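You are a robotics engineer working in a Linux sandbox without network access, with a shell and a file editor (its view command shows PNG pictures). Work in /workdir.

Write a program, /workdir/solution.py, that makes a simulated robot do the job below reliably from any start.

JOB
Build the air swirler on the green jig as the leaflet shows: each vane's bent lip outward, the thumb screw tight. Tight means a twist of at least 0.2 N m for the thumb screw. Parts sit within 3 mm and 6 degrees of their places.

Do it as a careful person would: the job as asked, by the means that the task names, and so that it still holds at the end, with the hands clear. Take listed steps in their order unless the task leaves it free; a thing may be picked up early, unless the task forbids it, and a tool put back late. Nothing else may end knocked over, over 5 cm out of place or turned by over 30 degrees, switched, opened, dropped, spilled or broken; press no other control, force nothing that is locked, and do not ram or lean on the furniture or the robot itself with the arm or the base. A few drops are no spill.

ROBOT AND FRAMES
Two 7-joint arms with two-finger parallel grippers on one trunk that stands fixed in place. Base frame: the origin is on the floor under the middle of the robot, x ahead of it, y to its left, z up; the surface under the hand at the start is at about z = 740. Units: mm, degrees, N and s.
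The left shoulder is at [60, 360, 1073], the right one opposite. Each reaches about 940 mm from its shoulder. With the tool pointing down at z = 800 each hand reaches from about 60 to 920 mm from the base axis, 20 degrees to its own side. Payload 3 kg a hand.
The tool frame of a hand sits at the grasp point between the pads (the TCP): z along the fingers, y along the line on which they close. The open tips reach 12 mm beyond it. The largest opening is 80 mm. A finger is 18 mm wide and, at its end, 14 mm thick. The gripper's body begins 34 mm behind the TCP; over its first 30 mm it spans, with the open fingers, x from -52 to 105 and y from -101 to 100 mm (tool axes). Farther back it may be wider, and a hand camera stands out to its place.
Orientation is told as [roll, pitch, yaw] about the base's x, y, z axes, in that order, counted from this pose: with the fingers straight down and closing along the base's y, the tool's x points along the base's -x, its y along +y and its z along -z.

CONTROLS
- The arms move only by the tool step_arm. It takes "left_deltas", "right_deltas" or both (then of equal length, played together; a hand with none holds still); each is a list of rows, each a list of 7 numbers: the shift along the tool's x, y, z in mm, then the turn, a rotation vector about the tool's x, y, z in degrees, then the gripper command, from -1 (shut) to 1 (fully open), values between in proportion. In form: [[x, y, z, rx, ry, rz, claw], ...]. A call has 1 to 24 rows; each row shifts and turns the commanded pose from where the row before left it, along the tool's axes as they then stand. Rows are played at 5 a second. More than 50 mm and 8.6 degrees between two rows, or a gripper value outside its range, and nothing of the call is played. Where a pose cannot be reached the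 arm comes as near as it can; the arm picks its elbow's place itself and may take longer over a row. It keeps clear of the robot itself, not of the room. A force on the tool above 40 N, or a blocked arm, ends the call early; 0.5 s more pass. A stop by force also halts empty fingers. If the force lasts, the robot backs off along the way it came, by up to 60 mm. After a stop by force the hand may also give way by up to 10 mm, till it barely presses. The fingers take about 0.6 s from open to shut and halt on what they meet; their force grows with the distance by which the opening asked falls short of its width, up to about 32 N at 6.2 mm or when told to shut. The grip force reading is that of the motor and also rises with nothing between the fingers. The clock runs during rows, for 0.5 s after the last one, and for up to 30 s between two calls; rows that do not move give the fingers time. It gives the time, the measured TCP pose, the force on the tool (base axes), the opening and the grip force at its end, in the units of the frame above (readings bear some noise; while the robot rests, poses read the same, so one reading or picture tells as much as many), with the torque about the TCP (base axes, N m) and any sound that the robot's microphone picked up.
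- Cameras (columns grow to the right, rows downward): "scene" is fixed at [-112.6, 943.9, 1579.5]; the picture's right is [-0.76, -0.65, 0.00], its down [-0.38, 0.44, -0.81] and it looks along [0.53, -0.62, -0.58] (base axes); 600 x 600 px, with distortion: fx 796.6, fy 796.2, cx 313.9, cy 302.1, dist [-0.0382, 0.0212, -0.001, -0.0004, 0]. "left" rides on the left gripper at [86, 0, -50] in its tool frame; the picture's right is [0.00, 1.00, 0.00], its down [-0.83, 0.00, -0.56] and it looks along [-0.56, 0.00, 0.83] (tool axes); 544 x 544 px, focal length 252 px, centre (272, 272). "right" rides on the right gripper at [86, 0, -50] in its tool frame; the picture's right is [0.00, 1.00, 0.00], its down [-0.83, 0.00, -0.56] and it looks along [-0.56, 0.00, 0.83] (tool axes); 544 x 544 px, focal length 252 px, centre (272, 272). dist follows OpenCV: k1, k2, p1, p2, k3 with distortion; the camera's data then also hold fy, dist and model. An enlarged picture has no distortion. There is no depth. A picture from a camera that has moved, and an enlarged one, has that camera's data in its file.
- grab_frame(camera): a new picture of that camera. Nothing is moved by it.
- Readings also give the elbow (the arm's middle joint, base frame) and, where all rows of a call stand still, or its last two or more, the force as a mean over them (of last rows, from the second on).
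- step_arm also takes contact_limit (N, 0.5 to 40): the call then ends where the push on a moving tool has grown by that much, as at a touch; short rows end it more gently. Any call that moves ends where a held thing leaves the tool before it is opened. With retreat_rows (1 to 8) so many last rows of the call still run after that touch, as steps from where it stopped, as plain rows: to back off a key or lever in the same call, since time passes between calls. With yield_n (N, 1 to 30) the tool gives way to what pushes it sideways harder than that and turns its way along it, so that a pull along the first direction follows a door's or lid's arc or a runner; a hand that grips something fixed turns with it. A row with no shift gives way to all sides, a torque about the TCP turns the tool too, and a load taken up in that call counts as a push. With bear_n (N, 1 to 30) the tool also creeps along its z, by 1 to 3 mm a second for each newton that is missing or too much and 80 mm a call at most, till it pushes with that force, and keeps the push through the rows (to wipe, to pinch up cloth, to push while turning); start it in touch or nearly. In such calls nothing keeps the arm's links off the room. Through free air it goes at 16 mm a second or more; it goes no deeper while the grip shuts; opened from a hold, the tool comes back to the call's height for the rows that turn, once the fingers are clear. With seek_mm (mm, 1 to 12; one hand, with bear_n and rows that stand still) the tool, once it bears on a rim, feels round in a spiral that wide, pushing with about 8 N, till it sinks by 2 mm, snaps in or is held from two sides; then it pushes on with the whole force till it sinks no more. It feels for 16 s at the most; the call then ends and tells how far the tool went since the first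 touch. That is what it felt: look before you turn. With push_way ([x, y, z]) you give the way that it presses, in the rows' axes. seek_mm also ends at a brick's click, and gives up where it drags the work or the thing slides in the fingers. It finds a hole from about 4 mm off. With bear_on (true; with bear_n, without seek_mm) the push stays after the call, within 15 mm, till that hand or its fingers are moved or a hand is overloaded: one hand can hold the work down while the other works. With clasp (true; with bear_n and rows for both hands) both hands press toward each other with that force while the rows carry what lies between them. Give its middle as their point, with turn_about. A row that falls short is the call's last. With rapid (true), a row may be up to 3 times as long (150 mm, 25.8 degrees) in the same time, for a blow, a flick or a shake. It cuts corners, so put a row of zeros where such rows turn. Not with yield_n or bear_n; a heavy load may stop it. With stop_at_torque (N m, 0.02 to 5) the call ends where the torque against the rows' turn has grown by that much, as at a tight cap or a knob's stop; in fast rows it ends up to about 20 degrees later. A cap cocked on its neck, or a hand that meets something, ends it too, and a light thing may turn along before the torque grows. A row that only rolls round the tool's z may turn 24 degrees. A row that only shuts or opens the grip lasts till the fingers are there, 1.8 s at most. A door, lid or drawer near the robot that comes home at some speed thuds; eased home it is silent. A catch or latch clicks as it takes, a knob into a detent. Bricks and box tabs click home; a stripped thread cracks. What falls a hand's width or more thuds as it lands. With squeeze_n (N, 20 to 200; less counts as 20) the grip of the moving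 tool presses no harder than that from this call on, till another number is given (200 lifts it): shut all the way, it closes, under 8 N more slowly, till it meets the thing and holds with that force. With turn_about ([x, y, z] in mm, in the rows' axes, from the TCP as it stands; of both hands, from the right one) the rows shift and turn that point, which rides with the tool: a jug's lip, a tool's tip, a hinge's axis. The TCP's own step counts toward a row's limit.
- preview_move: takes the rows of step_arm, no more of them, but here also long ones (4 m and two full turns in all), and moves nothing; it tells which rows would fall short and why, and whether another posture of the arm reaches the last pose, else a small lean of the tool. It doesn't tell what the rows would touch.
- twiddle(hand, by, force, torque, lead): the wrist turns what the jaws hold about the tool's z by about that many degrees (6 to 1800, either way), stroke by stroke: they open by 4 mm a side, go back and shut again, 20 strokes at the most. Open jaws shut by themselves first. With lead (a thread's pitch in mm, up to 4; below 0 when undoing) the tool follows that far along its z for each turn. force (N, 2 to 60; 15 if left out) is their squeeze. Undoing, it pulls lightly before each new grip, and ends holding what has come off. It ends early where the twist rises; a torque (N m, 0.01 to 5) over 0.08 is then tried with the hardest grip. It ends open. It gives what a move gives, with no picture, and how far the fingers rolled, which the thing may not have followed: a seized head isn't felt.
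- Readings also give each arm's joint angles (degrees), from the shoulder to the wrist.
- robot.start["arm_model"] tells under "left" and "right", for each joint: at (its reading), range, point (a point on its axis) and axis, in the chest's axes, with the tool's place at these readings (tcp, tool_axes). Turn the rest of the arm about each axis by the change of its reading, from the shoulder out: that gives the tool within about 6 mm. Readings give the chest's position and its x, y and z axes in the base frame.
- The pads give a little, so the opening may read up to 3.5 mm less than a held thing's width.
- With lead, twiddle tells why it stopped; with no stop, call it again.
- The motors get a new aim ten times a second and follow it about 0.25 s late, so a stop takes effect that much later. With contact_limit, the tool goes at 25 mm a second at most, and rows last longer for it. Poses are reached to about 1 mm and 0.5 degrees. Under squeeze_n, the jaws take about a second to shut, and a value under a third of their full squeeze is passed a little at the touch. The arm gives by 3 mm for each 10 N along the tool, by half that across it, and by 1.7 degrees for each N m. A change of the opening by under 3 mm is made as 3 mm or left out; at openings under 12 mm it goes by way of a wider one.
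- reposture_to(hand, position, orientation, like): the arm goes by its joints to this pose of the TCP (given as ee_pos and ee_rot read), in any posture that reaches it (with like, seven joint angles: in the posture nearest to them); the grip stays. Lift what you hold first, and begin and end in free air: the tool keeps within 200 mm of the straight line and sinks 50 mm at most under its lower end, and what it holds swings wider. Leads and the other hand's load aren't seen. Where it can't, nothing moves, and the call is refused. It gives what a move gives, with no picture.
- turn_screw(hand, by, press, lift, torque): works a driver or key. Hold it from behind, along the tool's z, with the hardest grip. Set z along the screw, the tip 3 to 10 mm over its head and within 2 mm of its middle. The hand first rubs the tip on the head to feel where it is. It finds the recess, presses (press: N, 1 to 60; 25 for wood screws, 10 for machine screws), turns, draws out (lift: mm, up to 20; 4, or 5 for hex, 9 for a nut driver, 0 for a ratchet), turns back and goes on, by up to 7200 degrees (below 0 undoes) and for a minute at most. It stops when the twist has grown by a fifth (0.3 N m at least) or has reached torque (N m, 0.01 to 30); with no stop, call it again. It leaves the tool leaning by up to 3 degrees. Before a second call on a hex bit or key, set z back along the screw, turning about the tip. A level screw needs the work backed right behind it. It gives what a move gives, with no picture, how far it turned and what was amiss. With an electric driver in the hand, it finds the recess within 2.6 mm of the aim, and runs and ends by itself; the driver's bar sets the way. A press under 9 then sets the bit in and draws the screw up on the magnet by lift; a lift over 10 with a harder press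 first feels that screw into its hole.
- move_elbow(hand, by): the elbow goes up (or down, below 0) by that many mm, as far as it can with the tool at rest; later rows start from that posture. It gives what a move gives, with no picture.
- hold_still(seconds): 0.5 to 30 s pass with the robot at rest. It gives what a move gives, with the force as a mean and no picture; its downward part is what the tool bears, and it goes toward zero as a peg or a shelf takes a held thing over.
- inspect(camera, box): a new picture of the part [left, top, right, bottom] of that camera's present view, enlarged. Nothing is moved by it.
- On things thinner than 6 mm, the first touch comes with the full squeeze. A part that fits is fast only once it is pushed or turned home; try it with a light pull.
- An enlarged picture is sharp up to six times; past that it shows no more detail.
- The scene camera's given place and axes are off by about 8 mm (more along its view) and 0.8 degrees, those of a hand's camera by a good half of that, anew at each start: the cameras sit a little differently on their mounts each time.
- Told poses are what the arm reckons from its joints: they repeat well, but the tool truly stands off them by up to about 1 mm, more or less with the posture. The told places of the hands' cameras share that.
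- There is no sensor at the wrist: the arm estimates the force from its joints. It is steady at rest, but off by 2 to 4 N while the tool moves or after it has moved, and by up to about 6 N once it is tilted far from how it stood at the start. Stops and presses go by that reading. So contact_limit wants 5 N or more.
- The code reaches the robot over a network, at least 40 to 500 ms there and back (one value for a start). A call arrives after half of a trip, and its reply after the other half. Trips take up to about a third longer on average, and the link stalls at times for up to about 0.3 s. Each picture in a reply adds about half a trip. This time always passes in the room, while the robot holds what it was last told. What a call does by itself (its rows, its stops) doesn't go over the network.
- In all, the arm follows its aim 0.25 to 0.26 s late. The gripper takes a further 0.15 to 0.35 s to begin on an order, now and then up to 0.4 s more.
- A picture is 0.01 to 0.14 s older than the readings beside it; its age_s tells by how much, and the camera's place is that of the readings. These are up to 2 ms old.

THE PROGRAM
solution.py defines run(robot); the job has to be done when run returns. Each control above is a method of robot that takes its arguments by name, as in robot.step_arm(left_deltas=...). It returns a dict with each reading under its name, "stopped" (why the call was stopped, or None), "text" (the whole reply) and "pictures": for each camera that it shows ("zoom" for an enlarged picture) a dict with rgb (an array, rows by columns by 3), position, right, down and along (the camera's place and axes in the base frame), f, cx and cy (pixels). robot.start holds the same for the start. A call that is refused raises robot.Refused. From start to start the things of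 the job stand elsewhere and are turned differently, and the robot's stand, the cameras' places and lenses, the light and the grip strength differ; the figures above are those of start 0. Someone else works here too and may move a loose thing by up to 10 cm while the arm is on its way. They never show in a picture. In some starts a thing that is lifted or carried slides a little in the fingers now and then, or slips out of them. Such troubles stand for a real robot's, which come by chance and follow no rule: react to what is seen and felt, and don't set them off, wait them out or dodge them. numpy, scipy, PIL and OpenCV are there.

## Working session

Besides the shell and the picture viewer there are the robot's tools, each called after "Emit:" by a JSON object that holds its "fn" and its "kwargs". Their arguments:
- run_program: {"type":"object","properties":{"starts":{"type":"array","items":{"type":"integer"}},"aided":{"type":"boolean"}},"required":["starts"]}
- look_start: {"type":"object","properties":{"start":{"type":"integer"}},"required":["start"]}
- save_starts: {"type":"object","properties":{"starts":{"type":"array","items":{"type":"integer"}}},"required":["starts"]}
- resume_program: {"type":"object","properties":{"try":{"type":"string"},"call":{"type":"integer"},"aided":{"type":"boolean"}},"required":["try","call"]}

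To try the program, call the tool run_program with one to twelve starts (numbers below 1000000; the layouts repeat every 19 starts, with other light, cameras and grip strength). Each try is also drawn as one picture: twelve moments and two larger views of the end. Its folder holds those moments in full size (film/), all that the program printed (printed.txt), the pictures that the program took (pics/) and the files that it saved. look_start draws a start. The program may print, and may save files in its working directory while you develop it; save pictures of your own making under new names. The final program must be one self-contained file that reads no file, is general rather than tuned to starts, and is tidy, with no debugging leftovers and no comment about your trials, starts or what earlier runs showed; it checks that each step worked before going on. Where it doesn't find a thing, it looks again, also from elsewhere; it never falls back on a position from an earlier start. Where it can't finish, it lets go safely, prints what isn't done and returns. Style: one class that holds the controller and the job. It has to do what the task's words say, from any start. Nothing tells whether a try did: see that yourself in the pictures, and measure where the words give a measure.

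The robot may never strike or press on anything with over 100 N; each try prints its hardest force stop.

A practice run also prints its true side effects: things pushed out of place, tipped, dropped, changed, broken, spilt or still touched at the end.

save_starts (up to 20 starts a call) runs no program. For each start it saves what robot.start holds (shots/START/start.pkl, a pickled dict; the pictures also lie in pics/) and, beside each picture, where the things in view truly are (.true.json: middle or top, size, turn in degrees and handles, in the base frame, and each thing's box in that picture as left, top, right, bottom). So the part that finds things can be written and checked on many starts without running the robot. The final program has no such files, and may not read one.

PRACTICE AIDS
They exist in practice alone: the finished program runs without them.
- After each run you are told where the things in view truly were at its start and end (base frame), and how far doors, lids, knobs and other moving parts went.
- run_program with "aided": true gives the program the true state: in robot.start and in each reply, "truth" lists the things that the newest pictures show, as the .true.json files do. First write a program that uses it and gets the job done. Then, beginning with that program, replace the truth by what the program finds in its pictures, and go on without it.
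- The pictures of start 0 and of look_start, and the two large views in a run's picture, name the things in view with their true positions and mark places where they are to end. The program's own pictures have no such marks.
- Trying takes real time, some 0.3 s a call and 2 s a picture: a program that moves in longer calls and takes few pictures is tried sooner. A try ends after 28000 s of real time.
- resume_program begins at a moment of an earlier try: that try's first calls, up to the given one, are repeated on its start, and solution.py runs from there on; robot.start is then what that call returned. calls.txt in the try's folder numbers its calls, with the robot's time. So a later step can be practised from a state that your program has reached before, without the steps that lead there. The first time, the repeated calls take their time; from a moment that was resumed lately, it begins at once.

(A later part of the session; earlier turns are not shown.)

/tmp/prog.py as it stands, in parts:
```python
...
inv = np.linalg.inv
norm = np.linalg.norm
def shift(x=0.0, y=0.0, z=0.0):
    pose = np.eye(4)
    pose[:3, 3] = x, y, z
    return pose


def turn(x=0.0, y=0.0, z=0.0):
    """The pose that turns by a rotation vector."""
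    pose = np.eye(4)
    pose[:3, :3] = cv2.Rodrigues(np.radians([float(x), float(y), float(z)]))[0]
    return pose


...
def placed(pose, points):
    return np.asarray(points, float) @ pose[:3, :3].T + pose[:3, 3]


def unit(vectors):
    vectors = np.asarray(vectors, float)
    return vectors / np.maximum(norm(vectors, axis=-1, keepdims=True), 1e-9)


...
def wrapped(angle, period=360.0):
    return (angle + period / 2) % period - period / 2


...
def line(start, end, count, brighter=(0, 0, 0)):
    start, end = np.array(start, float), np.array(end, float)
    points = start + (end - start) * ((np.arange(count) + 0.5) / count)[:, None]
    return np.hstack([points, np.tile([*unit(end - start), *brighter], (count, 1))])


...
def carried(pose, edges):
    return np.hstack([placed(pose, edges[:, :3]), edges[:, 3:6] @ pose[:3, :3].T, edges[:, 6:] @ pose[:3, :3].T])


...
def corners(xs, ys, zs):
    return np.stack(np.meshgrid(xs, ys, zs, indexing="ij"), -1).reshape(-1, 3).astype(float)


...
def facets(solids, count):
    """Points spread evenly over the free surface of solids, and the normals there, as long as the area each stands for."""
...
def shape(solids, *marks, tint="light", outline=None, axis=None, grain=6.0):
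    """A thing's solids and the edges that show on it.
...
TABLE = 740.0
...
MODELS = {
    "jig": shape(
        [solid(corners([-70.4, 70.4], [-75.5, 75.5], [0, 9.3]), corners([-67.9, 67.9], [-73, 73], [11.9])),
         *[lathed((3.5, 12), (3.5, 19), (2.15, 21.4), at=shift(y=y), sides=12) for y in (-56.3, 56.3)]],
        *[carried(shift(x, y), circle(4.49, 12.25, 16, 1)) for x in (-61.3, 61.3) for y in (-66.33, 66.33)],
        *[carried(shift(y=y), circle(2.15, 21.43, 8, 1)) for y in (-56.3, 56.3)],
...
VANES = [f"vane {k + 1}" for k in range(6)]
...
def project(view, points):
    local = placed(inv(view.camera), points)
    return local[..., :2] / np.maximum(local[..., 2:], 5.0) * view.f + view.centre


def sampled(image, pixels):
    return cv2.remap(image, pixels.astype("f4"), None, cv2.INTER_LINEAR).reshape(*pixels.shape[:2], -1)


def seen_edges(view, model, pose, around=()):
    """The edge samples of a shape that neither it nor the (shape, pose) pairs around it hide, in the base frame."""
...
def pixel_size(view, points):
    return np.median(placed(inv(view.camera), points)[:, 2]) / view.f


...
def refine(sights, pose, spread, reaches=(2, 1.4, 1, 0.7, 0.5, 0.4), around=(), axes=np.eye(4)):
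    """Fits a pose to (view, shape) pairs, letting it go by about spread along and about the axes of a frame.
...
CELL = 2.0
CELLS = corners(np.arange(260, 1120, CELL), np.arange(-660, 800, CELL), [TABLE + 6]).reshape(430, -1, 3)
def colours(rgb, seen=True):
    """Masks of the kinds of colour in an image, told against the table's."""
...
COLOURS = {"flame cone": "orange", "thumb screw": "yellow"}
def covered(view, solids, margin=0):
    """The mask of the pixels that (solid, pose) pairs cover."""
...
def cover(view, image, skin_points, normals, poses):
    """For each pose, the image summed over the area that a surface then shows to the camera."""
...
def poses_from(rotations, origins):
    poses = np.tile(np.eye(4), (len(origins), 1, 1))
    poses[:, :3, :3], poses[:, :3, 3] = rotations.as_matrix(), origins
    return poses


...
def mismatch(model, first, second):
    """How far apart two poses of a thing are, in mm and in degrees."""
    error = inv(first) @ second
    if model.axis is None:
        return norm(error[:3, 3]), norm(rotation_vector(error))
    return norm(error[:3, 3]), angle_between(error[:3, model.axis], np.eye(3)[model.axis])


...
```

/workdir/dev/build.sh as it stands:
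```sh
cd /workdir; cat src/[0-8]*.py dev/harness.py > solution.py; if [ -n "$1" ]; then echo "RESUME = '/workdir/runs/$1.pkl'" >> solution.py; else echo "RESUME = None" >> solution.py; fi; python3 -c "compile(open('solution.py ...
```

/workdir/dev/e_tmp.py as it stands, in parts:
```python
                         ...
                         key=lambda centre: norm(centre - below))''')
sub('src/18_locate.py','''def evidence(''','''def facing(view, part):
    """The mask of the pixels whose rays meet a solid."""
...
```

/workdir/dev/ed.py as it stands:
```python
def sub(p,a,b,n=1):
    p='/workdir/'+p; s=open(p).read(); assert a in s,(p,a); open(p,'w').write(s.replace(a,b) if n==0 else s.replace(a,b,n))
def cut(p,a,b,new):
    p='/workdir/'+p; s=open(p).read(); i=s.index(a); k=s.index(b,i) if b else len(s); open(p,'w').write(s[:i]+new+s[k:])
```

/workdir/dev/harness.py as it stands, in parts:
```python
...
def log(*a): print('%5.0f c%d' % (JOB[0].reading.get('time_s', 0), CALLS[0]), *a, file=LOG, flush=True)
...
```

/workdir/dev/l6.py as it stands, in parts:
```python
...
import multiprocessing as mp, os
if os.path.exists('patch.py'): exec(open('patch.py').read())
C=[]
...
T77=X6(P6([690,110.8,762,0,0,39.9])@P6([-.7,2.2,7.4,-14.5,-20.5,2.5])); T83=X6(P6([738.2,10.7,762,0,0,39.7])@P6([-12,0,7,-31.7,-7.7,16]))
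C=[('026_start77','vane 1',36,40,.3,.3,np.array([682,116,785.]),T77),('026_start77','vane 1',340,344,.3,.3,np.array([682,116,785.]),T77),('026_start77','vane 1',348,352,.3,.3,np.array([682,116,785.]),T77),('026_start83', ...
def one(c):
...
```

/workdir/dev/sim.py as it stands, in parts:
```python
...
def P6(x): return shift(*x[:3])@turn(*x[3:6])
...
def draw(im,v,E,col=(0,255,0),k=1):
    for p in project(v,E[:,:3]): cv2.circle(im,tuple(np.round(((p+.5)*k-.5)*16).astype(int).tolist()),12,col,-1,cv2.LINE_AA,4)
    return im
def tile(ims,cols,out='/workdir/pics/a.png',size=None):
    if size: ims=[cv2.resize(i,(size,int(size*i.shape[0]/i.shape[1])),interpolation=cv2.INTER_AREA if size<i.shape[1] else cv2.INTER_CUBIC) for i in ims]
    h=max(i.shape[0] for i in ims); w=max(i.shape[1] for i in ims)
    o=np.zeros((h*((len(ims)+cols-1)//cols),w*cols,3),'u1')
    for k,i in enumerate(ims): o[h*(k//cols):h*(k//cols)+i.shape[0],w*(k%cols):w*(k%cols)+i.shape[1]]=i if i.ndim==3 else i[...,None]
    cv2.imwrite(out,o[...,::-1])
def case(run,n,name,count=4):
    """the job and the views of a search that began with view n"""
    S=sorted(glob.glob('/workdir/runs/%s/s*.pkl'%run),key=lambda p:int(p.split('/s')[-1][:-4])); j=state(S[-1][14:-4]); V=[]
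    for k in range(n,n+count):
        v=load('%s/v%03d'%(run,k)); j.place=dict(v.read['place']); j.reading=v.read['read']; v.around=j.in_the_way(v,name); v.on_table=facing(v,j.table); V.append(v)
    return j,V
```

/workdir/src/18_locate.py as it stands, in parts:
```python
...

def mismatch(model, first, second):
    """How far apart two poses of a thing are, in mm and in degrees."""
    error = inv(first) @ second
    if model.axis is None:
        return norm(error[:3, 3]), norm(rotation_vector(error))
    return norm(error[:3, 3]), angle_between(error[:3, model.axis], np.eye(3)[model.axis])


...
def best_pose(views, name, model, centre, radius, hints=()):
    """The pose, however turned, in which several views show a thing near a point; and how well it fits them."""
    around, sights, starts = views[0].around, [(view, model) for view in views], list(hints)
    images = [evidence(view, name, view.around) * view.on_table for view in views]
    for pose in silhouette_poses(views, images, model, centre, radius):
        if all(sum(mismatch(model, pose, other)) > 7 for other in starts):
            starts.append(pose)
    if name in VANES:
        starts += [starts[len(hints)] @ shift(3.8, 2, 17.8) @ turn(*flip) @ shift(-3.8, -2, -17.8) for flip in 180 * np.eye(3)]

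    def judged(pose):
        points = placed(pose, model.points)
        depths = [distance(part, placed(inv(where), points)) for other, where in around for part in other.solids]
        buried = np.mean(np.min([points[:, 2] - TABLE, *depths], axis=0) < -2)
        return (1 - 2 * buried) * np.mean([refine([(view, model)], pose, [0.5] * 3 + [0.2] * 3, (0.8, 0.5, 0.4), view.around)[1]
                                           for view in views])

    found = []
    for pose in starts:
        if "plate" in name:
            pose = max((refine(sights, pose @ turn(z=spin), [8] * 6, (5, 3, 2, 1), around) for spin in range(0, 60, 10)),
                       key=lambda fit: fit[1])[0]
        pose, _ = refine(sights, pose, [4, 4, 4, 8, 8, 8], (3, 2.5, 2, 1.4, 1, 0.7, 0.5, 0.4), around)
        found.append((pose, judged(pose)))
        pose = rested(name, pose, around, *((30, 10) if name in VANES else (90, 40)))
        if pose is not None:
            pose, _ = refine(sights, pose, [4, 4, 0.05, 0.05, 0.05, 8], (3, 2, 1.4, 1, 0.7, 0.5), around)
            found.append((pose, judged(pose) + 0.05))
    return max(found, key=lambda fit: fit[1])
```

```bash
cd /workdir/dev; cat > patch.py <<'EOF'
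import os
WE=float(os.environ.get('WE',1.5)); WB=float(os.environ.get('WB',2)); NY=int(os.environ.get('NY',2)); EV=int(os.environ.get('EV',1)); BASE=float(os.environ.get('BASE',.3))
def evidence(view, name, things, margin=2):
    rgb = cv2.GaussianBlur(view.rgb.astype("f4"), (0, 0), 1.2)
    like = colours(rgb)[COLOURS.get(name, "grey")]
    brightness, warmth = rgb.mean(-1), np.log((rgb[..., 0] + 8) / (rgb[..., 2] + 8))
    solids = [(part, pose, model.radius) for model, pose in things for part in model.solids if model is not MODELS["jig"]]
    flat = [(part, pose) for part, pose, radius in solids if radius > 65 and np.ptp(placed(pose, part.points)[:, 2]) < 13]
    tall = [(part, pose) for part, pose, radius in solids if radius <= 65 or np.ptp(placed(pose, part.points)[:, 2]) >= 13]
    hidden = covered(view, tall, margin); view.hidden=hidden
    image = np.where(like, 1, -1).astype("f4")
    if name in COLOURS:
        large = covered(view, [(part, pose) for part, pose, radius in solids if radius > 112], 8)
        return image * ~large * (like | ~hidden)
    for ground in flat:
        ground = covered(view, [ground], 3) & like & ~hidden
        if name in VANES and ground.sum() > 200:
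            level = np.percentile(brightness[ground], 80)
            dark = (0.63 - brightness[ground] / level) * 7
            cool = (np.median(warmth[ground & (brightness >= level)]) + 0.05 - warmth[ground]) * 20
            image[ground] = np.clip(np.minimum(dark, [cool, np.maximum(cool, dark-1.3), np.maximum(cool,0), np.maximum(cool,np.maximum(0,dark-1))][EV]), -1, 1)
        else:
            image[ground] = 0
    return image * ~hidden

def edge_gaps(view):
    """For each of six directions, stacked: how many pixels away the nearest strange edge runs that way."""
    grey = cv2.GaussianBlur(view.rgb, (0, 0), 1.0).mean(-1).astype("f4")
    slopes = [(8 * cv2.Sobel(np.log(grey + 20) * 12, -1, *axis)).astype("i2") for axis in ((1, 0), (0, 1))]
    edges = cv2.Canny(*slopes, 22, 45, L2gradient=True) * view.on_table * ~view.hidden
    for model, pose in view.around:
        if len(model.marks) and model.radius > 65:
            marks = seen_edges(view, model, pose)
            for ends in zip(*[project(view, marks[:, :3] + way * marks[:, 3:6]).round().astype(int).tolist() for way in (-2.5, 2.5)]):
                cv2.line(edges, *ends, 0, 5)
    angle = np.degrees(np.arctan2(slopes[1], slopes[0]))
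    return np.vstack([cv2.distanceTransform(((edges == 0) | (np.abs(wrapped(angle - 30 * k - 90, 180)) > 22)).astype("u1"), cv2.DIST_L2, 3) for k in range(6)])

def traced(view, image, marks, poses):
    local = inv(view.camera) @ poses
    points = np.vstack([marks[:, :3], marks[:, :3] + marks[:, 3:6]]) @ local[:, :3, :3].transpose(0, 2, 1) + local[:, None, :3, 3]
    pixels, ahead = np.split(points[..., :2] / np.maximum(points[..., 2:], 5.0) * view.f + view.centre, 2, axis=1)
    way = ahead - pixels
    pixels = np.clip(pixels, 0, len(view.rgb) - 1)
    pixels[..., 1] += np.round(np.arctan2(way[..., 1], way[..., 0]) * 6 / np.pi) % 6 * len(view.rgb)
    return sampled(image, pixels)[..., 0].mean(1)

def height_map(things):
    heights = np.full(CELLS.shape[:2], TABLE, "f4")
    for points in sorted((placed(pose, part.points) for model, pose in things for part in model.solids), key=lambda points: points[:, 2].max()):
        if points[:, 2].min() < TABLE + 80:
            cells = (points - CELLS[0, 0])[:, 1::-1] / CELL
            cv2.fillConvexPoly(heights, cv2.convexHull(np.round(cells).astype("i4")), points[:, 2].max())
    return cv2.erode(heights, np.ones((2, 2)))

def silhouette_poses(views, images, model, centre, radius):
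    def blurred(size):
        return [cv2.GaussianBlur(image, (0, 0), size / pixel_size(view, [centre])) for view, image in zip(views, images)]
    heights = height_map(views[0].around)
    across = np.arange(-radius, radius + 1, 6.0)
    grid = corners(centre[0] + across, centre[1] + across, TABLE + np.arange(3, 100, 6.0))
    def depth(points): return sampled(heights, (points - CELLS[0, 0])[..., 1::-1] / CELL)[..., 0] - points[..., 2]
    votes = sum(sampled(image, project(view, grid).reshape(len(across), -1, 2)).ravel()
                for view, image in zip(views, blurred(model.radius / 4)))
    votes[depth(grid.reshape(len(across), -1, 3)).ravel() > 0] = -math.inf
    spots = []
    for _ in range(3):
        spots.append(grid[votes.argmax()])
        votes[norm(grid - spots[-1], axis=1) < 1.2 * model.radius] = -math.inf
    random, (points, normals) = np.random.default_rng(0), facets(model.solids, 320)
    points = points - model.middle; normals = normals / norm(normals, axis=1).sum() * 4
    marks = carried(shift(*-model.middle), model.marks[::max(1, len(model.marks) // 90)])
    gaps = [edge_gaps(view) * pixel_size(view, [centre]) for view in views]
    turns = np.vstack([(Rotation.from_euler("z", yaw, degrees=True) * Rotation.create_group("O")).as_quat()
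                       for yaw in np.arange(NY) * 90 / NY])
    poses = poses_from(Rotation.from_quat(np.tile(turns, (3, 1))), np.repeat(spots, len(turns), axis=0))
    far = np.mean([norm(centre - view.camera[:3, 3]) for view in views])
    for keep, size, rounds in ((72*NY, 0.16, 6), (30*NY, 0.1, 12), (24, 0.05, 14), (12, 0.025, 10)):
        soft, poses, step = blurred(max(0.04, size / 2) * model.radius), poses[:keep], size * model.radius
        near = [((np.exp(-0.5 * (gap / (0.7 * step)) ** 2) - BASE) * np.tile(~view.hidden, (6, 1))).astype("f4") for view, gap in zip(views, gaps)]
        for _ in range(rounds):
            moves = random.normal(size=(len(poses) * 10, 6)) * (np.arange(len(poses) * 10) % 10 / 9)[:, None]
            tries = np.repeat(poses, 10, axis=0) @ poses_from(Rotation.from_rotvec(1.6 * size * moves[:, 3:]),
                                                              step * moves[:, :3])
            scores = np.mean([cover(view, image, points, normals, tries) * far ** 2 / norm(tries[:, :3, 3] - view.camera[:3, 3], axis=1) ** 2
                              + WE * traced(view, edges, marks, tries) for view, image, edges in zip(views, soft, near)], axis=0)
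            scores -= WB * np.mean(depth(points[::3] @ tries[:, :3, :3].transpose(0, 2, 1) + tries[:, None, :3, 3]) > 1.5, axis=1)
            scores = scores.reshape(-1, 10)
            poses = tries[np.arange(len(poses)) * 10 + scores.argmax(1)][np.argsort(-scores.max(1))]
    global LAST; LAST=(gaps,np.sort(scores.max(1))[::-1])
    return poses @ shift(*-model.middle)
EOF
cat > m4.py <<'EOF'
from l6 import *
ims=[]
for run,n,name,mid,x in (('026_start77',40,'vane 1',(682,116,785),T77),('026_start83',129,'vane 4',(722,12,783),T83)):
    j,V=case(run,n,name); model=j.models[name]; images=[evidence(v,name,v.around)*v.on_table for v in V]; t=time.time()
    S=silhouette_poses(V,images,model,np.array(mid,float),18 if n==40 else 126); print(time.time()-t)
    import l6
    for p,s in zip(S,l6.LAST[1]): print('%.2f'%s,np.round(mismatch(model,p,P6(x))),placed(p,model.middle).round())
    for v,g,i in zip(V,l6.LAST[0],images):
        im=np.repeat(((i+1)*100).astype('u1')[...,None],3,2); im[g.reshape(6,-1,g.shape[1]).min(0)==0]=(255,0,0); ims.append(draw(im,v,seen_edges(v,model,S[0],v.around)))
tile(ims,4,size=450)
EOF
python3 m4.py
```

```text
3.171140670776367
0.79 [0. 1.] [681. 116. 786.]
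0.77 [1. 1.] [682. 116. 786.]
0.75 [1. 1.] [681. 116. 787.]
0.70 [1. 1.] [681. 116. 787.]
0.66 [1. 2.] [681. 116. 786.]
0.43 [ 35. 180.] [681. 116. 785.]
0.43 [ 35. 179.] [681. 115. 785.]
0.42 [ 35. 180.] [681. 116. 784.]
0.42 [ 37. 178.] [681. 116. 786.]
0.38 [ 39. 178.] [679. 115. 789.]
0.31 [  2. 175.] [680. 107. 783.]
0.24 [ 32. 180.] [685. 111. 784.]
3.161999225616455
0.17 [ 18. 176.] [722.  16. 787.]
0.17 [ 42. 108.] [718.  26. 780.]
0.16 [ 36. 180.] [719.  15. 789.]
0.16 [ 39. 178.] [719.  14. 791.]
0.16 [2. 5.] [721.  11. 784.]
0.15 [1. 7.] [721.  13. 782.]
0.15 [ 11. 177.] [724.  18. 785.]
0.14 [32. 71.] [715.  18. 795.]
0.14 [ 39. 170.] [717.  13. 782.]
0.14 [ 34. 172.] [720.  14. 786.]
0.14 [ 28. 102.] [722.  16. 784.]
0.13 [36. 90.] [714.  16. 792.]
```

View /workdir/pics/a.png

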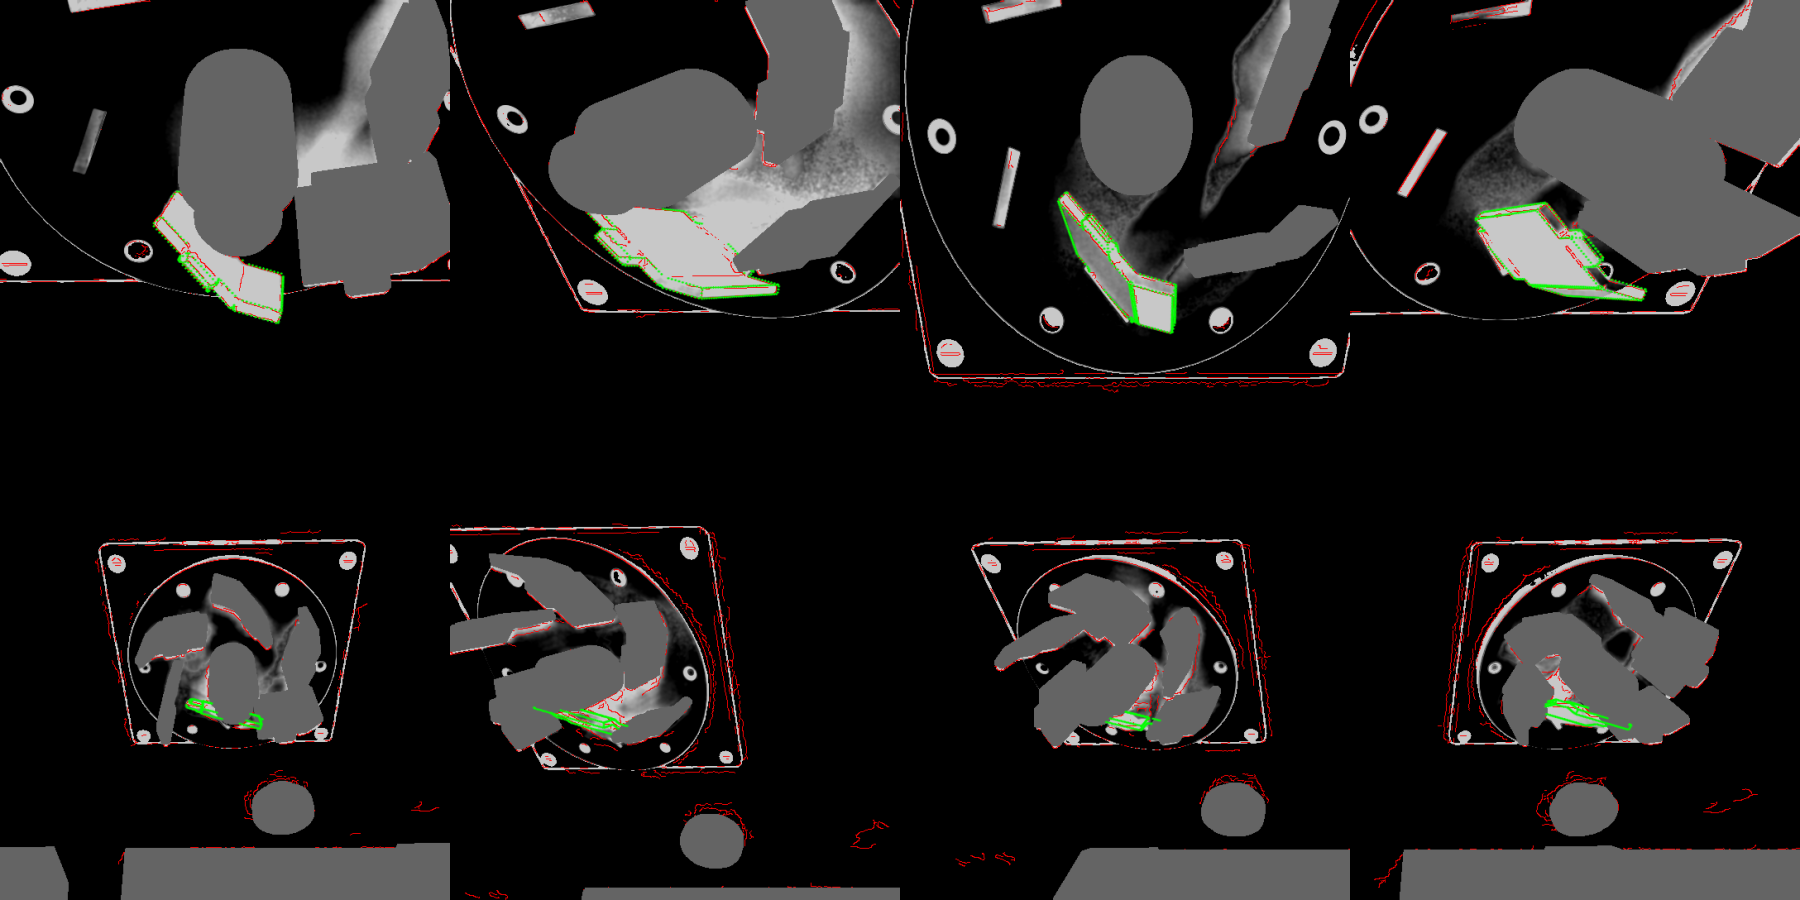

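```bash
cd /workdir/dev; timeout 570 python3 l6.py hard
```

```text
2677:36 vane 1 old 0.30 0.30  | 0.49 d  14.3  23  | 0.37 d   8.2  13 [682. 116. 785.] 12s
2677:340 vane 1 old 0.30 0.30  | 0.49 d  14.6  23  | 0.43 d   7.3  12 [682. 116. 785.] 11s
2677:348 vane 1 old 0.30 0.30  | 0.48 d  14.8  24  | 0.42 d   7.6  12 [682. 116. 785.] 13s
2683:129 vane 4 old 0.30 0.30  | 0.15 d 125.0  82 [722.  12. 783.] 4s
2683:221 vane 4 old 0.30 0.30  | 0.18 d 136.5 133 [722.  12. 783.] 5s
2459:74 vane 2 old 0.64 0.72  | 0.68 d   0.4   6  | 0.73 d   0.6   2 [ 610. -155.  755.] 12s
2699:133 vane 4 old 0.30 0.60  | 0.06 d 144.3 100  | 0.49 d   4.0   0 [ 713. -172.  769.] 7s
31 wide 24 close 25 of 29 157s
```

```bash
cd /workdir/dev; (python3 l6.py > /tmp/new.txt 2>&1; mv patch.py patch_.py; python3 l6.py > /tmp/old.txt 2>&1; mv patch_.py patch.py); cat /tmp/new.txt /tmp/old.txt
```

```text
Still running in the background as job /tmp/bash_jobs.1000/8b3ac9dd2fea (pid 8170).
```

```bash
cd /workdir/dev; kill -- -$(cat /tmp/bash_jobs.1000/8b3ac9dd2fea/pid); sleep 1; [ -f patch_.py ] && mv patch_.py patch.py; ls patch*; sed -i "s/^if os.path.exists('patch.py'): exec(open('patch.py').read())/import sim\nif os.path.exists('patch.py') and not os.environ.get('OLD'): exec(open('patch.py').read(),vars(sim))\nfrom sim import */" l6.py; timeout 570 python3 l6.py hard
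```

```text
patch.py
2683:129 vane 4 old 0.30 0.30  | 0.39 d  27.0 179 [722.  12. 783.] 6s
2683:221 vane 4 old 0.30 0.30  | 0.42 d  34.1 166 [722.  12. 783.] 6s
2459:74 vane 2 old 0.64 0.72  | 0.69 d   0.4   6  | 0.76 d   0.7   1 [ 610. -155.  755.] 13s
31 wide 28 close 29 of 29 171s
```

```bash
cd /workdir/dev; cp ../src/18_locate.py /tmp/18_old.py; mv patch.py patch_old.txt; cat > e1.py <<'EOF'
from ed import *
cut('src/18_locate.py','def evidence(','def mismatch(','''def solids_of(things, flat):
    """The (solid, pose) pairs of those things that are flat grounds for a part to lie on, or else of the others."""
    return [(part, pose) for model, pose in things for part in model.solids if model is not MODELS["jig"]
            and flat == (model.radius > 65 and np.ptp(placed(pose, part.points)[:, 2]) < 13)]


def evidence(view, name, things):
    """For each pixel: 1 if it has a part's colour, -1 if not, and 0 where the known things leave that open."""
    rgb = cv2.GaussianBlur(view.rgb.astype("f4"), (0, 0), 1.2)
    like = colours(rgb)[COLOURS.get(name, "grey")]
    brightness, warmth = rgb.mean(-1), np.log((rgb[..., 0] + 8) / (rgb[..., 2] + 8))
    hidden = covered(view, solids_of(things, flat=False), 2)
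    image = np.where(like, 1, -1).astype("f4")
    if name in COLOURS:
        large = covered(view, solids_of([thing for thing in things if thing[0].radius > 112], flat=False), 8)
        return image * ~large * (like | ~hidden)
    for ground in solids_of(things, flat=True):
        ground = covered(view, [ground], 3) & like & ~hidden
        if name in VANES and ground.sum() > 200:
            level = np.percentile(brightness[ground], 80)
            dark = (0.63 - brightness[ground] / level) * 7
            cool = (np.median(warmth[ground & (brightness >= level)]) + 0.05 - warmth[ground]) * 20
            image[ground] = np.clip(np.clip(cool, dark - 1.3, dark), -1, 1)
        else:
            image[ground] = 0
    return image * ~hidden


def edge_gaps(view):
    """For six directions, one under the other: how many pixels away an edge that no known thing explains runs so.

    Where known things hide the table this is not a number.
    """
    grey = 96 * np.log(cv2.GaussianBlur(view.rgb, (0, 0), 1.0).mean(-1) + 20)
    slopes = [cv2.Sobel(grey, -1, *axis).astype("i2") for axis in ((1, 0), (0, 1))]
    hidden = covered(view, solids_of(view.around, flat=False), 2)
    edges = cv2.Canny(*slopes, 22, 45, L2gradient=True) * (view.on_table & ~hidden)
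    for model, pose in view.around:
        marks = seen_edges(view, model, pose) if model.radius > 65 else np.zeros((0, 9))
        ends = project(view, marks[:, None, :3] + [[-2.5], [2.5]] * marks[:, None, 3:6])
        cv2.polylines(edges, list(np.round(ends).astype("i4")), False, 0, 5)
    along = np.degrees(np.arctan2(slopes[1], slopes[0])) + 90
    others = [(edges == 0) | (np.abs(wrapped(along - 30 * k, 180)) > 22) for k in range(6)]
    return np.vstack([np.where(hidden, np.nan, cv2.distanceTransform(mask.astype("u1"), cv2.DIST_L2, 3))
                      for mask in others])


def height_map(things):
    """For each cell of the table, the height of the known thing that stands there."""
    heights = np.full(CELLS.shape[:2], TABLE, "f4")
    solids = [placed(pose, part.points) for model, pose in things for part in model.solids]
    for points in sorted(solids, key=lambda points: points[:, 2].max()):
        if points[:, 2].min() < TABLE + 80:
            cells = np.round((points - CELLS[0, 0])[:, 1::-1] / CELL).astype("i4")
            cv2.fillConvexPoly(heights, cv2.convexHull(cells), points[:, 2].max())
    return cv2.erode(heights, np.ones((2, 2)))


def buried(heights, points):
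    """Which of the points (tries by samples) lie under the tops of a height map."""
    return sampled(heights, (points - CELLS[0, 0])[..., 1::-1] / CELL)[..., 0] > points[..., 2] + 1.5


def in_poses(poses, points):
    return points @ poses[:, :3, :3].transpose(0, 2, 1) + poses[:, None, :3, 3]


def cover(view, image, skin_points, normals, poses):
    """For each pose, the image summed over the area that a surface then shows to the camera."""
    points = in_poses(poses, skin_points)
    facing_eye = np.sum(normals @ poses[:, :3, :3].transpose(0, 2, 1) * unit(view.camera[:3, 3] - points), axis=-1)
    return np.sum(np.maximum(0, facing_eye) * sampled(image, project(view, points))[..., 0], axis=1)


def traced(view, images, edges, poses):
    """For each pose, the mean over edge samples of that one of six stacked images that goes with their direction."""
    pixels, ahead = [project(view, in_poses(poses, edges[:, :3] + step * edges[:, 3:6])) for step in (0, 1)]
    direction = np.round(np.arctan2(*(ahead - pixels).T[::-1]).T * 6 / np.pi) % 6
    pixels = np.clip(pixels, 0, len(view.rgb) - 1)
    pixels[..., 1] += direction * len(view.rgb)
    return sampled(images, pixels)[..., 0].mean(1)


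def poses_from(rotations, origins):
    poses = np.tile(np.eye(4), (len(origins), 1, 1))
    poses[:, :3, :3], poses[:, :3, 3] = rotations.as_matrix(), origins
    return poses


def rough_poses(views, name, model, centre, radius):
    """Poses near a point in which a part best explains the colours and edges of several views, the best first."""
    images = [evidence(view, name, view.around) * view.on_table for view in views]
    sizes = [pixel_size(view, [centre]) for view in views]
    gaps = [edge_gaps(view) * size for view, size in zip(views, sizes)]
    heights = height_map(views[0].around)

    def blurred(blur):
        return [cv2.GaussianBlur(image, (0, 0), blur * model.radius / size) for image, size in zip(images, sizes)]

    across = np.arange(-radius, radius + 1, 6.0)
    grid = corners(centre[0] + across, centre[1] + across, TABLE + np.arange(3, 100, 6.0)).reshape(len(across), -1, 3)
    votes = sum(sampled(image, project(view, grid))[..., 0] for view, image in zip(views, blurred(0.25)))
    votes[buried(heights, grid)] = -math.inf
    spots = []
    for _ in range(3):
        spots.append(grid.reshape(-1, 3)[votes.argmax()])
        votes[norm(grid - spots[-1], axis=-1) < 1.2 * model.radius] = -math.inf
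    points, normals = facets(model.solids, 320)
    points, normals = points - model.middle, 4 * normals / norm(normals, axis=1).sum()
    edges = carried(shift(*-model.middle), model.marks[::max(1, len(model.marks) // 90)])
    turns = np.vstack([(Rotation.from_euler("z", yaw, degrees=True) * Rotation.create_group("O")).as_quat()
                       for yaw in (0, 45)])
    poses = poses_from(Rotation.from_quat(np.tile(turns, (3, 1))), np.repeat(spots, len(turns), axis=0))
    random, far = np.random.default_rng(0), np.mean([norm(centre - view.camera[:3, 3]) for view in views])
    for keep, size, rounds in ((144, 0.16, 6), (60, 0.1, 12), (24, 0.05, 14), (12, 0.025, 10)):
        soft, poses, step = blurred(max(0.04, size / 2)), poses[:keep], size * model.radius
        near = [np.nan_to_num(np.exp(-(gap / step) ** 2) - 0.3).astype("f4") for gap in gaps]
        for _ in range(rounds):
            moves = random.normal(size=(len(poses) * 10, 6)) * (np.arange(len(poses) * 10) % 10 / 9)[:, None]
            tries = np.repeat(poses, 10, axis=0) @ poses_from(Rotation.from_rotvec(1.6 * size * moves[:, 3:]),
                                                              step * moves[:, :3])
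            scores = -2 * len(views) * buried(heights, in_poses(tries, points[::3])).mean(1)
            for view, image, lines in zip(views, soft, near):
                scale = (far / norm(tries[:, :3, 3] - view.camera[:3, 3], axis=1)) ** 2
                scores += scale * cover(view, image, points, normals, tries) + 1.5 * traced(view, lines, edges, tries)
            scores = scores.reshape(-1, 10)
            poses = tries[np.arange(len(poses)) * 10 + scores.argmax(1)][np.argsort(-scores.max(1))]
    return poses @ shift(*-model.middle)


''')
sub('src/18_locate.py','''    images = [evidence(view, name, view.around) * view.on_table for view in views]
    for pose in silhouette_poses(views, images, model, centre, radius):''','''    for pose in rough_poses(views, name, model, centre, radius):''')
sub('src/18_locate.py','''        buried = np.mean(np.min([points[:, 2] - TABLE, *depths], axis=0) < -2)
        return (1 - 2 * buried) * np.mean([refine([(view, model)], pose, [0.5] * 3 + [0.2] * 3, (0.8, 0.5, 0.4), view.around)[1]
                                           for view in views])''','''        inside = np.mean(np.min([points[:, 2] - TABLE, *depths], axis=0) < -2)
        fits = [refine([(view, model)], pose, [0.5] * 3 + [0.2] * 3, (0.8, 0.5, 0.4), view.around) for view in views]
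        return (1 - 2 * inside) * np.mean([quality for _, quality in fits])''')
EOF
python3 e1.py; echo "exec(open('/tmp/18_old.py').read())" > /tmp/oldpatch.py; (python3 l6.py > /tmp/new.txt 2>&1; cp /tmp/oldpatch.py patch.py; python3 l6.py > /tmp/old.txt 2>&1; rm patch.py); cat /tmp/new.txt /tmp/old.txt
```

```text
Still running in the background as job /tmp/bash_jobs.1000/de62efd345a4 (pid 8234).
```

```bash
cat /tmp/new.txt; echo; cat /tmp/old.txt
```

```text
2683:129 vane 4 old 0.30 0.30  | 0.71 d   2.2   7 [722.  12. 783.] 6s
2683:221 vane 4 old 0.30 0.30  | 0.45 d   2.4 179 [722.  12. 783.] 6s
2459:74 vane 2 old 0.64 0.72  | 0.69 d   0.4   6  | 0.73 d   0.7   2 [ 610. -155.  755.] 14s
2460:159 shroud plate old 0.97 0.94  | 1.00 d   6.1 179  | 1.00 d   6.0 179 [758. 140. 753.] 19s
2567:80 thumb screw old 0.80 0.85  | 0.61 d  12.1  15  | 0.67 d   0.5   5 [463. 483. 764.] 11s
2567:88 thumb screw old 0.83 0.91  | 0.75 d   1.4  23  | 0.72 d   0.2  10 [471. 478. 763.] 11s
2567:96 thumb screw old 0.74 0.93  | 0.61 d  12.4  14  | 0.47 d  14.0  15 [473. 479. 763.] 11s
2567:104 thumb screw old 0.79 0.91  | 0.64 d   0.5  22  | 0.79 d   0.3   7 [473. 476. 763.] 11s
2567:112 thumb screw old 0.76 0.93  | 0.69 d   0.6  23  | 0.64 d   0.1  13 [475. 479. 763.] 12s
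2567:120 thumb screw old 0.78 0.95  | 0.67 d   0.8  22  | 0.58 d   0.1  12 [479. 478. 764.] 12s
2567:128 thumb screw old 0.62 0.91  | 0.73 d   0.5  17  | 0.60 d   0.6  13 [481. 473. 763.] 12s
2567:144 thumb screw old 0.80 0.90  | 0.77 d   0.8   8  | 0.49 d  14.0  15 [486. 472. 763.] 12s
2567:152 thumb screw old 0.78 0.91  | 0.81 d   0.3   1  | 0.63 d   0.4  14 [487. 473. 763.] 12s
2567:160 thumb screw old 0.80 0.89  | 0.83 d   0.5   1  | 0.74 d   0.4   8 [492. 473. 763.] 12s
2567:168 thumb screw old 0.80 0.87  | 0.61 d   0.6  25  | 0.49 d  13.8  14 [494. 474. 763.] 11s
2567:176 thumb screw old 0.62 0.79  | 0.72 d   0.4  17  | 0.47 d  13.7  15 [499. 468. 763.] 11s
2567:184 thumb screw old 0.78 0.82  | 0.84 d   0.6   1  | 0.61 d   0.4  14 [502. 466. 764.] 12s
2567:201 thumb screw old 0.73 0.82  | 0.60 d   0.7  23  | 0.48 d  13.5  14 [505. 468. 764.] 11s
2567:209 thumb screw old 0.80 0.81  | 0.65 d   2.1  24  | 0.43 d  12.0   2 [512. 465. 763.] 11s
2567:217 thumb screw old 0.78 0.91  | 0.64 d   0.3  25  | 0.91 d   0.1   0 [514. 465. 763.] 13s
2575:92 thumb screw old 0.55 0.75  | 0.49 d  14.0   4  | 0.39 d  12.2   1 [599.  96. 763.] 12s
2575:100 thumb screw old 0.62 0.72  | 0.61 d  10.7  13  | 0.57 d   0.3  11 [601.  97. 764.] 11s
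2575:108 thumb screw old 0.66 0.69  | 0.60 d   9.2  13  | 0.58 d   0.3  10 [602.  97. 764.] 13s
2575:116 thumb screw old 0.67 0.74  | 0.62 d  10.7  12  | 0.38 d  12.0   3 [604.  98. 764.] 11s
2575:124 thumb screw old 0.63 0.75  | 0.60 d  11.9   2  | 0.43 d  12.3   1 [606. 100. 763.] 11s
2575:132 thumb screw old 0.64 0.71  | 0.62 d   9.4  24  | 0.42 d  12.4   1 [607. 102. 763.] 12s
2575:148 thumb screw old 0.67 0.74  | 0.67 d   1.1   1  | 0.37 d  12.4   1 [612. 102. 764.] 13s
2575:164 thumb screw old 0.70 0.77  | 0.69 d   1.8   0  | 0.38 d  12.5   2 [615. 105. 763.] 13s
2575:172 thumb screw old 0.68 0.77  | 0.59 d  12.0   6  | 0.40 d  12.3   6 [612. 106. 763.] 10s
2575:188 thumb screw old 0.62 0.74  | 0.68 d   0.5   0  | 0.42 d  12.2   1 [616. 106. 764.] 12s
2575:196 thumb screw old 0.70 0.81  | 0.71 d   1.5   1  | 0.41 d  12.4   3 [614. 108. 763.] 12s
2575:204 thumb screw old 0.60 0.74  | 0.60 d   0.3   2  | 0.41 d  12.4   3 [615. 106. 763.] 14s
2575:212 thumb screw old 0.60 0.72  | 0.60 d   1.1   1  | 0.42 d  12.1   2 [616. 105. 764.] 12s
2575:220 thumb screw old 0.64 0.74  | 0.70 d   1.0   0  | 0.43 d  12.7   6 [615. 105. 764.] 12s
2690:32 vane 1 old 0.61 0.70  | 0.64 d   4.0   1  | 0.70 d   0.0   0 [560.  74. 782.] 13s
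2694:117 thumb screw old 0.62 0.68  | 0.46 d   2.6  18  | 0.63 d   0.2   1 [666.  -9. 751.] 13s
167 wide 141 close 136 of 165 1147s

2677:36 vane 1 old 0.30 0.30  | 0.49 d  14.3  23  | 0.37 d   8.2  13 [682. 116. 785.] 12s
2677:340 vane 1 old 0.30 0.30  | 0.49 d  14.6  23  | 0.43 d   7.3  12 [682. 116. 785.] 10s
2677:348 vane 1 old 0.30 0.30  | 0.48 d  14.8  24  | 0.42 d   7.6  12 [682. 116. 785.] 11s
2683:129 vane 4 old 0.30 0.30  | 0.15 d 125.0  82 [722.  12. 783.] 4s
2683:221 vane 4 old 0.30 0.30  | 0.18 d 136.5 133 [722.  12. 783.] 3s
2458:52 flame cone old 1.01 1.02  | 0.88 d  33.7 180  | 0.90 d  33.4 179 [ 736. -145.  780.] 12s
```

```bash
sleep 60; cat /tmp/old.txt | cut -c1-100
```

```text
2677:36 vane 1 old 0.30 0.30  | 0.49 d  14.3  23  | 0.37 d   8.2  13 [682. 116. 785.] 12s
2677:340 vane 1 old 0.30 0.30  | 0.49 d  14.6  23  | 0.43 d   7.3  12 [682. 116. 785.] 10s
2677:348 vane 1 old 0.30 0.30  | 0.48 d  14.8  24  | 0.42 d   7.6  12 [682. 116. 785.] 11s
2683:129 vane 4 old 0.30 0.30  | 0.15 d 125.0  82 [722.  12. 783.] 4s
2683:221 vane 4 old 0.30 0.30  | 0.18 d 136.5 133 [722.  12. 783.] 3s
2458:52 flame cone old 1.01 1.02  | 0.88 d  33.7 180  | 0.90 d  33.4 179 [ 736. -145.  780.] 12s
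2459:74 vane 2 old 0.64 0.72  | 0.68 d   0.4   6  | 0.73 d   0.6   2 [ 610. -155.  755.] 9s
2460:159 shroud plate old 0.97 0.94  | 1.00 d   6.1 179  | 1.00 d   6.0 179 [758. 140. 753.] 16s
2567:104 thumb screw old 0.79 0.91  | 0.64 d   0.7  27  | 0.92 d   0.0   0 [473. 476. 763.] 7s
2567:120 thumb screw old 0.78 0.95  | 0.66 d   1.1  24  | 0.95 d   0.0   0 [479. 478. 764.] 6s
2567:136 thumb screw old 0.78 0.94  | 0.67 d   0.5  20  | 0.95 d   0.1   0 [482. 474. 764.] 7s
2567:152 thumb screw old 0.78 0.91  | 0.63 d   1.0  34  | 0.93 d   0.1   0 [487. 473. 763.] 6s
2567:209 thumb screw old 0.80 0.81  | 0.66 d   0.7  34  | 0.83 d   0.1   0 [512. 465. 763.] 7s
2567:217 thumb screw old 0.78 0.91  | 0.71 d   0.6  17  | 0.94 d   0.1   0 [514. 465. 763.] 7s
2572:64 flame cone old 1.00 1.02  | 1.00 d   0.1   0  | 0.93 d  33.4 179 [692. -26. 751.] 9s
2575:25 flame cone old 0.99 1.01  | 0.98 d   0.2   0  | 0.92 d  33.5 179 [825.  80. 751.] 10s
2575:44 flame cone old 1.01 1.02  | 0.90 d  33.6 180  | 0.95 d  33.3 179 [470.  29. 751.] 9s
2575:92 thumb screw old 0.55 0.75  | 0.57 d   3.4   7  | 0.75 d   0.1   0 [599.  96. 763.] 7s
2575:100 thumb screw old 0.62 0.72  | 0.62 d  10.1  12  | 0.76 d   0.1   0 [601.  97. 764.] 7s
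2575:108 thumb screw old 0.66 0.69  | 0.58 d   8.5  22  | 0.74 d   0.1   0 [602.  97. 764.] 7s
2575:116 thumb screw old 0.67 0.74  | 0.60 d   8.9  25  | 0.74 d   0.0   0 [604.  98. 764.] 6s
2575:156 thumb screw old 0.50 0.75  | 0.45 d   3.3  26  | 0.80 d   0.0   0 [614. 101. 763.] 6s
2582:29 flame cone old 0.98 1.02  | 0.88 d  34.0 180  | 0.95 d  33.7 179 [530. -90. 751.] 9s
2582:63 flame cone old 0.99 1.01  | 0.88 d  34.4 180  | 0.95 d  33.8 179 [536. -94. 751.] 8s
2684:120 thumb screw old 0.49 0.76  | 0.43 d   3.7   1  | 0.76 d   0.1   0 [509.  16. 751.] 7s
```

```bash
cd /workdir/dev; sleep 100; tail -1 /tmp/old.txt; kill -- -$(cat /tmp/bash_jobs.1000/de62efd345a4/pid) 2>/dev/null; rm -f patch.py; cat > e1.py <<'EOF'
from ed import *
sub('src/18_locate.py','''                scores += scale * cover(view, image, points, normals, tries) + 1.5 * traced(view, lines, edges, tries)
''','''                scores += scale * cover(view, image, points, normals, tries)
                if name != "thumb screw":
                    scores += 1.5 * traced(view, lines, edges, tries)
''')
sub('src/18_locate.py','''        if "plate" in name:
            pose = max(''','''        if "plate" in name:
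            pose = pose if pose[2, 2] > 0 else pose @ turn(x=180)
            pose = max(''')
sub('dev/l6.py',"    elif A:","    elif A==['rest']: C=[c for c in C if 'screw' in c[1]][::2]+[c for c in C if 'plate' in c[1]]\n    elif A:")
EOF
python3 e1.py; timeout 450 python3 l6.py rest
```

```text
167 wide 142 close 153 of 165 835s
2567:63 thumb screw old 0.64 0.66  | 0.67 d   0.9   7  | 0.71 d   0.2   0 [ 748. -418.  751.] 10s
2567:152 thumb screw old 0.78 0.91  | 0.64 d   0.6  24  | 0.93 d   0.1   0 [487. 473. 763.] 8s
2575:100 thumb screw old 0.62 0.72  | 0.61 d  10.4  12  | 0.76 d   0.1   0 [601.  97. 764.] 11s
2575:116 thumb screw old 0.67 0.74  | 0.61 d   9.4  24  | 0.75 d   0.0   0 [604.  98. 764.] 9s
2575:132 thumb screw old 0.64 0.71  | 0.56 d  10.3  31  | 0.72 d   0.1   0 [607. 102. 763.] 8s
2460:159 shroud plate old 0.97 0.94  | 1.00 d   6.1 179  | 1.00 d   6.0 179 [758. 140. 753.] 16s
43 wide 37 close 42 of 43 284s
```

```bash
cd /workdir; ls runs/026_start83/s*.pkl | tr '\n' ' '; sh dev/build.sh 026_start83/s503; tail -2 solution.py; grep -n -E "^ *50[0-6]" runs/026_start83/calls.txt | cut -c1-150
```

```text
runs/026_start83/s0.pkl runs/026_start83/s106.pkl runs/026_start83/s124.pkl runs/026_start83/s136.pkl runs/026_start83/s153.pkl runs/026_start83/s166.pkl runs/026_start83/s209.pkl runs/026_start83/s241.pkl runs/026_start83/s259.pkl runs/026_start83/s270.pkl runs/026_start83/s287.pkl runs/026_start83/s326.pkl runs/026_start83/s348.pkl runs/026_start83/s369.pkl runs/026_start83/s386.pkl runs/026_start83/s396.pkl runs/026_start83/s413.pkl runs/026_start83/s431.pkl runs/026_start83/s469.pkl runs/026_start83/s47.pkl runs/026_start83/s493.pkl runs/026_start83/s503.pkl runs/026_start83/s68.pkl runs/026_start83/s704.pkl runs/026_start83/s76.pkl runs/026_start83/s96.pkl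     JOB[0] = restore(robot, RESUME) if RESUME else SwirlerJob(robot); go(JOB[0])
RESUME = '/workdir/runs/026_start83/s503.pkl'
500:500 1042.3 s step_arm
501:501 1048.0 s step_arm
502:502 1049.6 s step_arm
503:503 1051.2 s step_arm
504:504 1052.9 s step_arm
505:505 1056.6 s step_arm
506:506 1060.1 s step_arm
```

Emit:
{"fn": "resume_program", "kwargs": {"try": "026_start83", "call": 503}}

```text
start 83: the program ran to its end; ended at 1507 s after 181 calls; force stops 0; side effects: sw vane4 is still touched; picture: runs/027_start83/film.png
truly, at the start (base frame, mm): back plate middle [537.0, 78.0, 773.0], turned 106.0 degrees; swirl vane middle [636.0, -176.0, 769.0], turned 19.0 degrees; swirl vane middle [648.0, -210.0, 769.0], turned 19.0 degrees; swirl vane middle [660.0, -244.0, 769.0], turned 19.0 degrees; swirl vane middle [672.0, -278.0, 769.0], turned 19.0 degrees; swirl vane middle [684.0, -312.0, 769.0], turned 19.0 degrees; swirl vane middle [696.0, -346.0, 769.0], turned 19.0 degrees; shroud plate middle [734.0, 400.0, 747.0], turned -131.0 degrees; flame cone middle [836.0, 64.0, 750.0], turned 25.0 degrees; thumb screw middle [538.0, -268.0, 754.0], turned 106.0 degrees; vane comb middle [663.0, -265.0, 745.0], turned -71.0 degrees; screw block middle [770.0, -250.0, 754.0], turned -90.0 degrees
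truly, at the end (base frame, mm): back plate middle [700.0, 20.0, 785.0], turned 90.0 degrees; swirl vane middle [659.0, 24.0, 781.0], turned -139.0 degrees; swirl vane middle [676.0, -14.0, 781.0], turned -80.0 degrees; swirl vane middle [683.0, 58.0, 781.0], turned 160.0 degrees; swirl vane middle [634.0, -174.0, 797.0], turned 19.0 degrees; swirl vane middle [718.0, -17.0, 781.0], turned -20.0 degrees; swirl vane middle [724.0, 55.0, 781.0], turned 100.0 degrees; shroud plate middle [734.0, 400.0, 747.0], turned -131.0 degrees; flame cone middle [854.0, -28.0, 750.0], turned 30.0 degrees; thumb screw middle [538.0, -268.0, 754.0], turned 106.0 degrees; vane comb middle [664.0, -264.0, 745.0], turned -71.0 degrees; screw block middle [770.0, -250.0, 754.0], turned -90.0 degrees; parts bin middle [990.0, -450.0, 800.0], turned -94.0 degrees
CRASH TypeError('evidence() takes 3 positional arguments but 4 were given')
```

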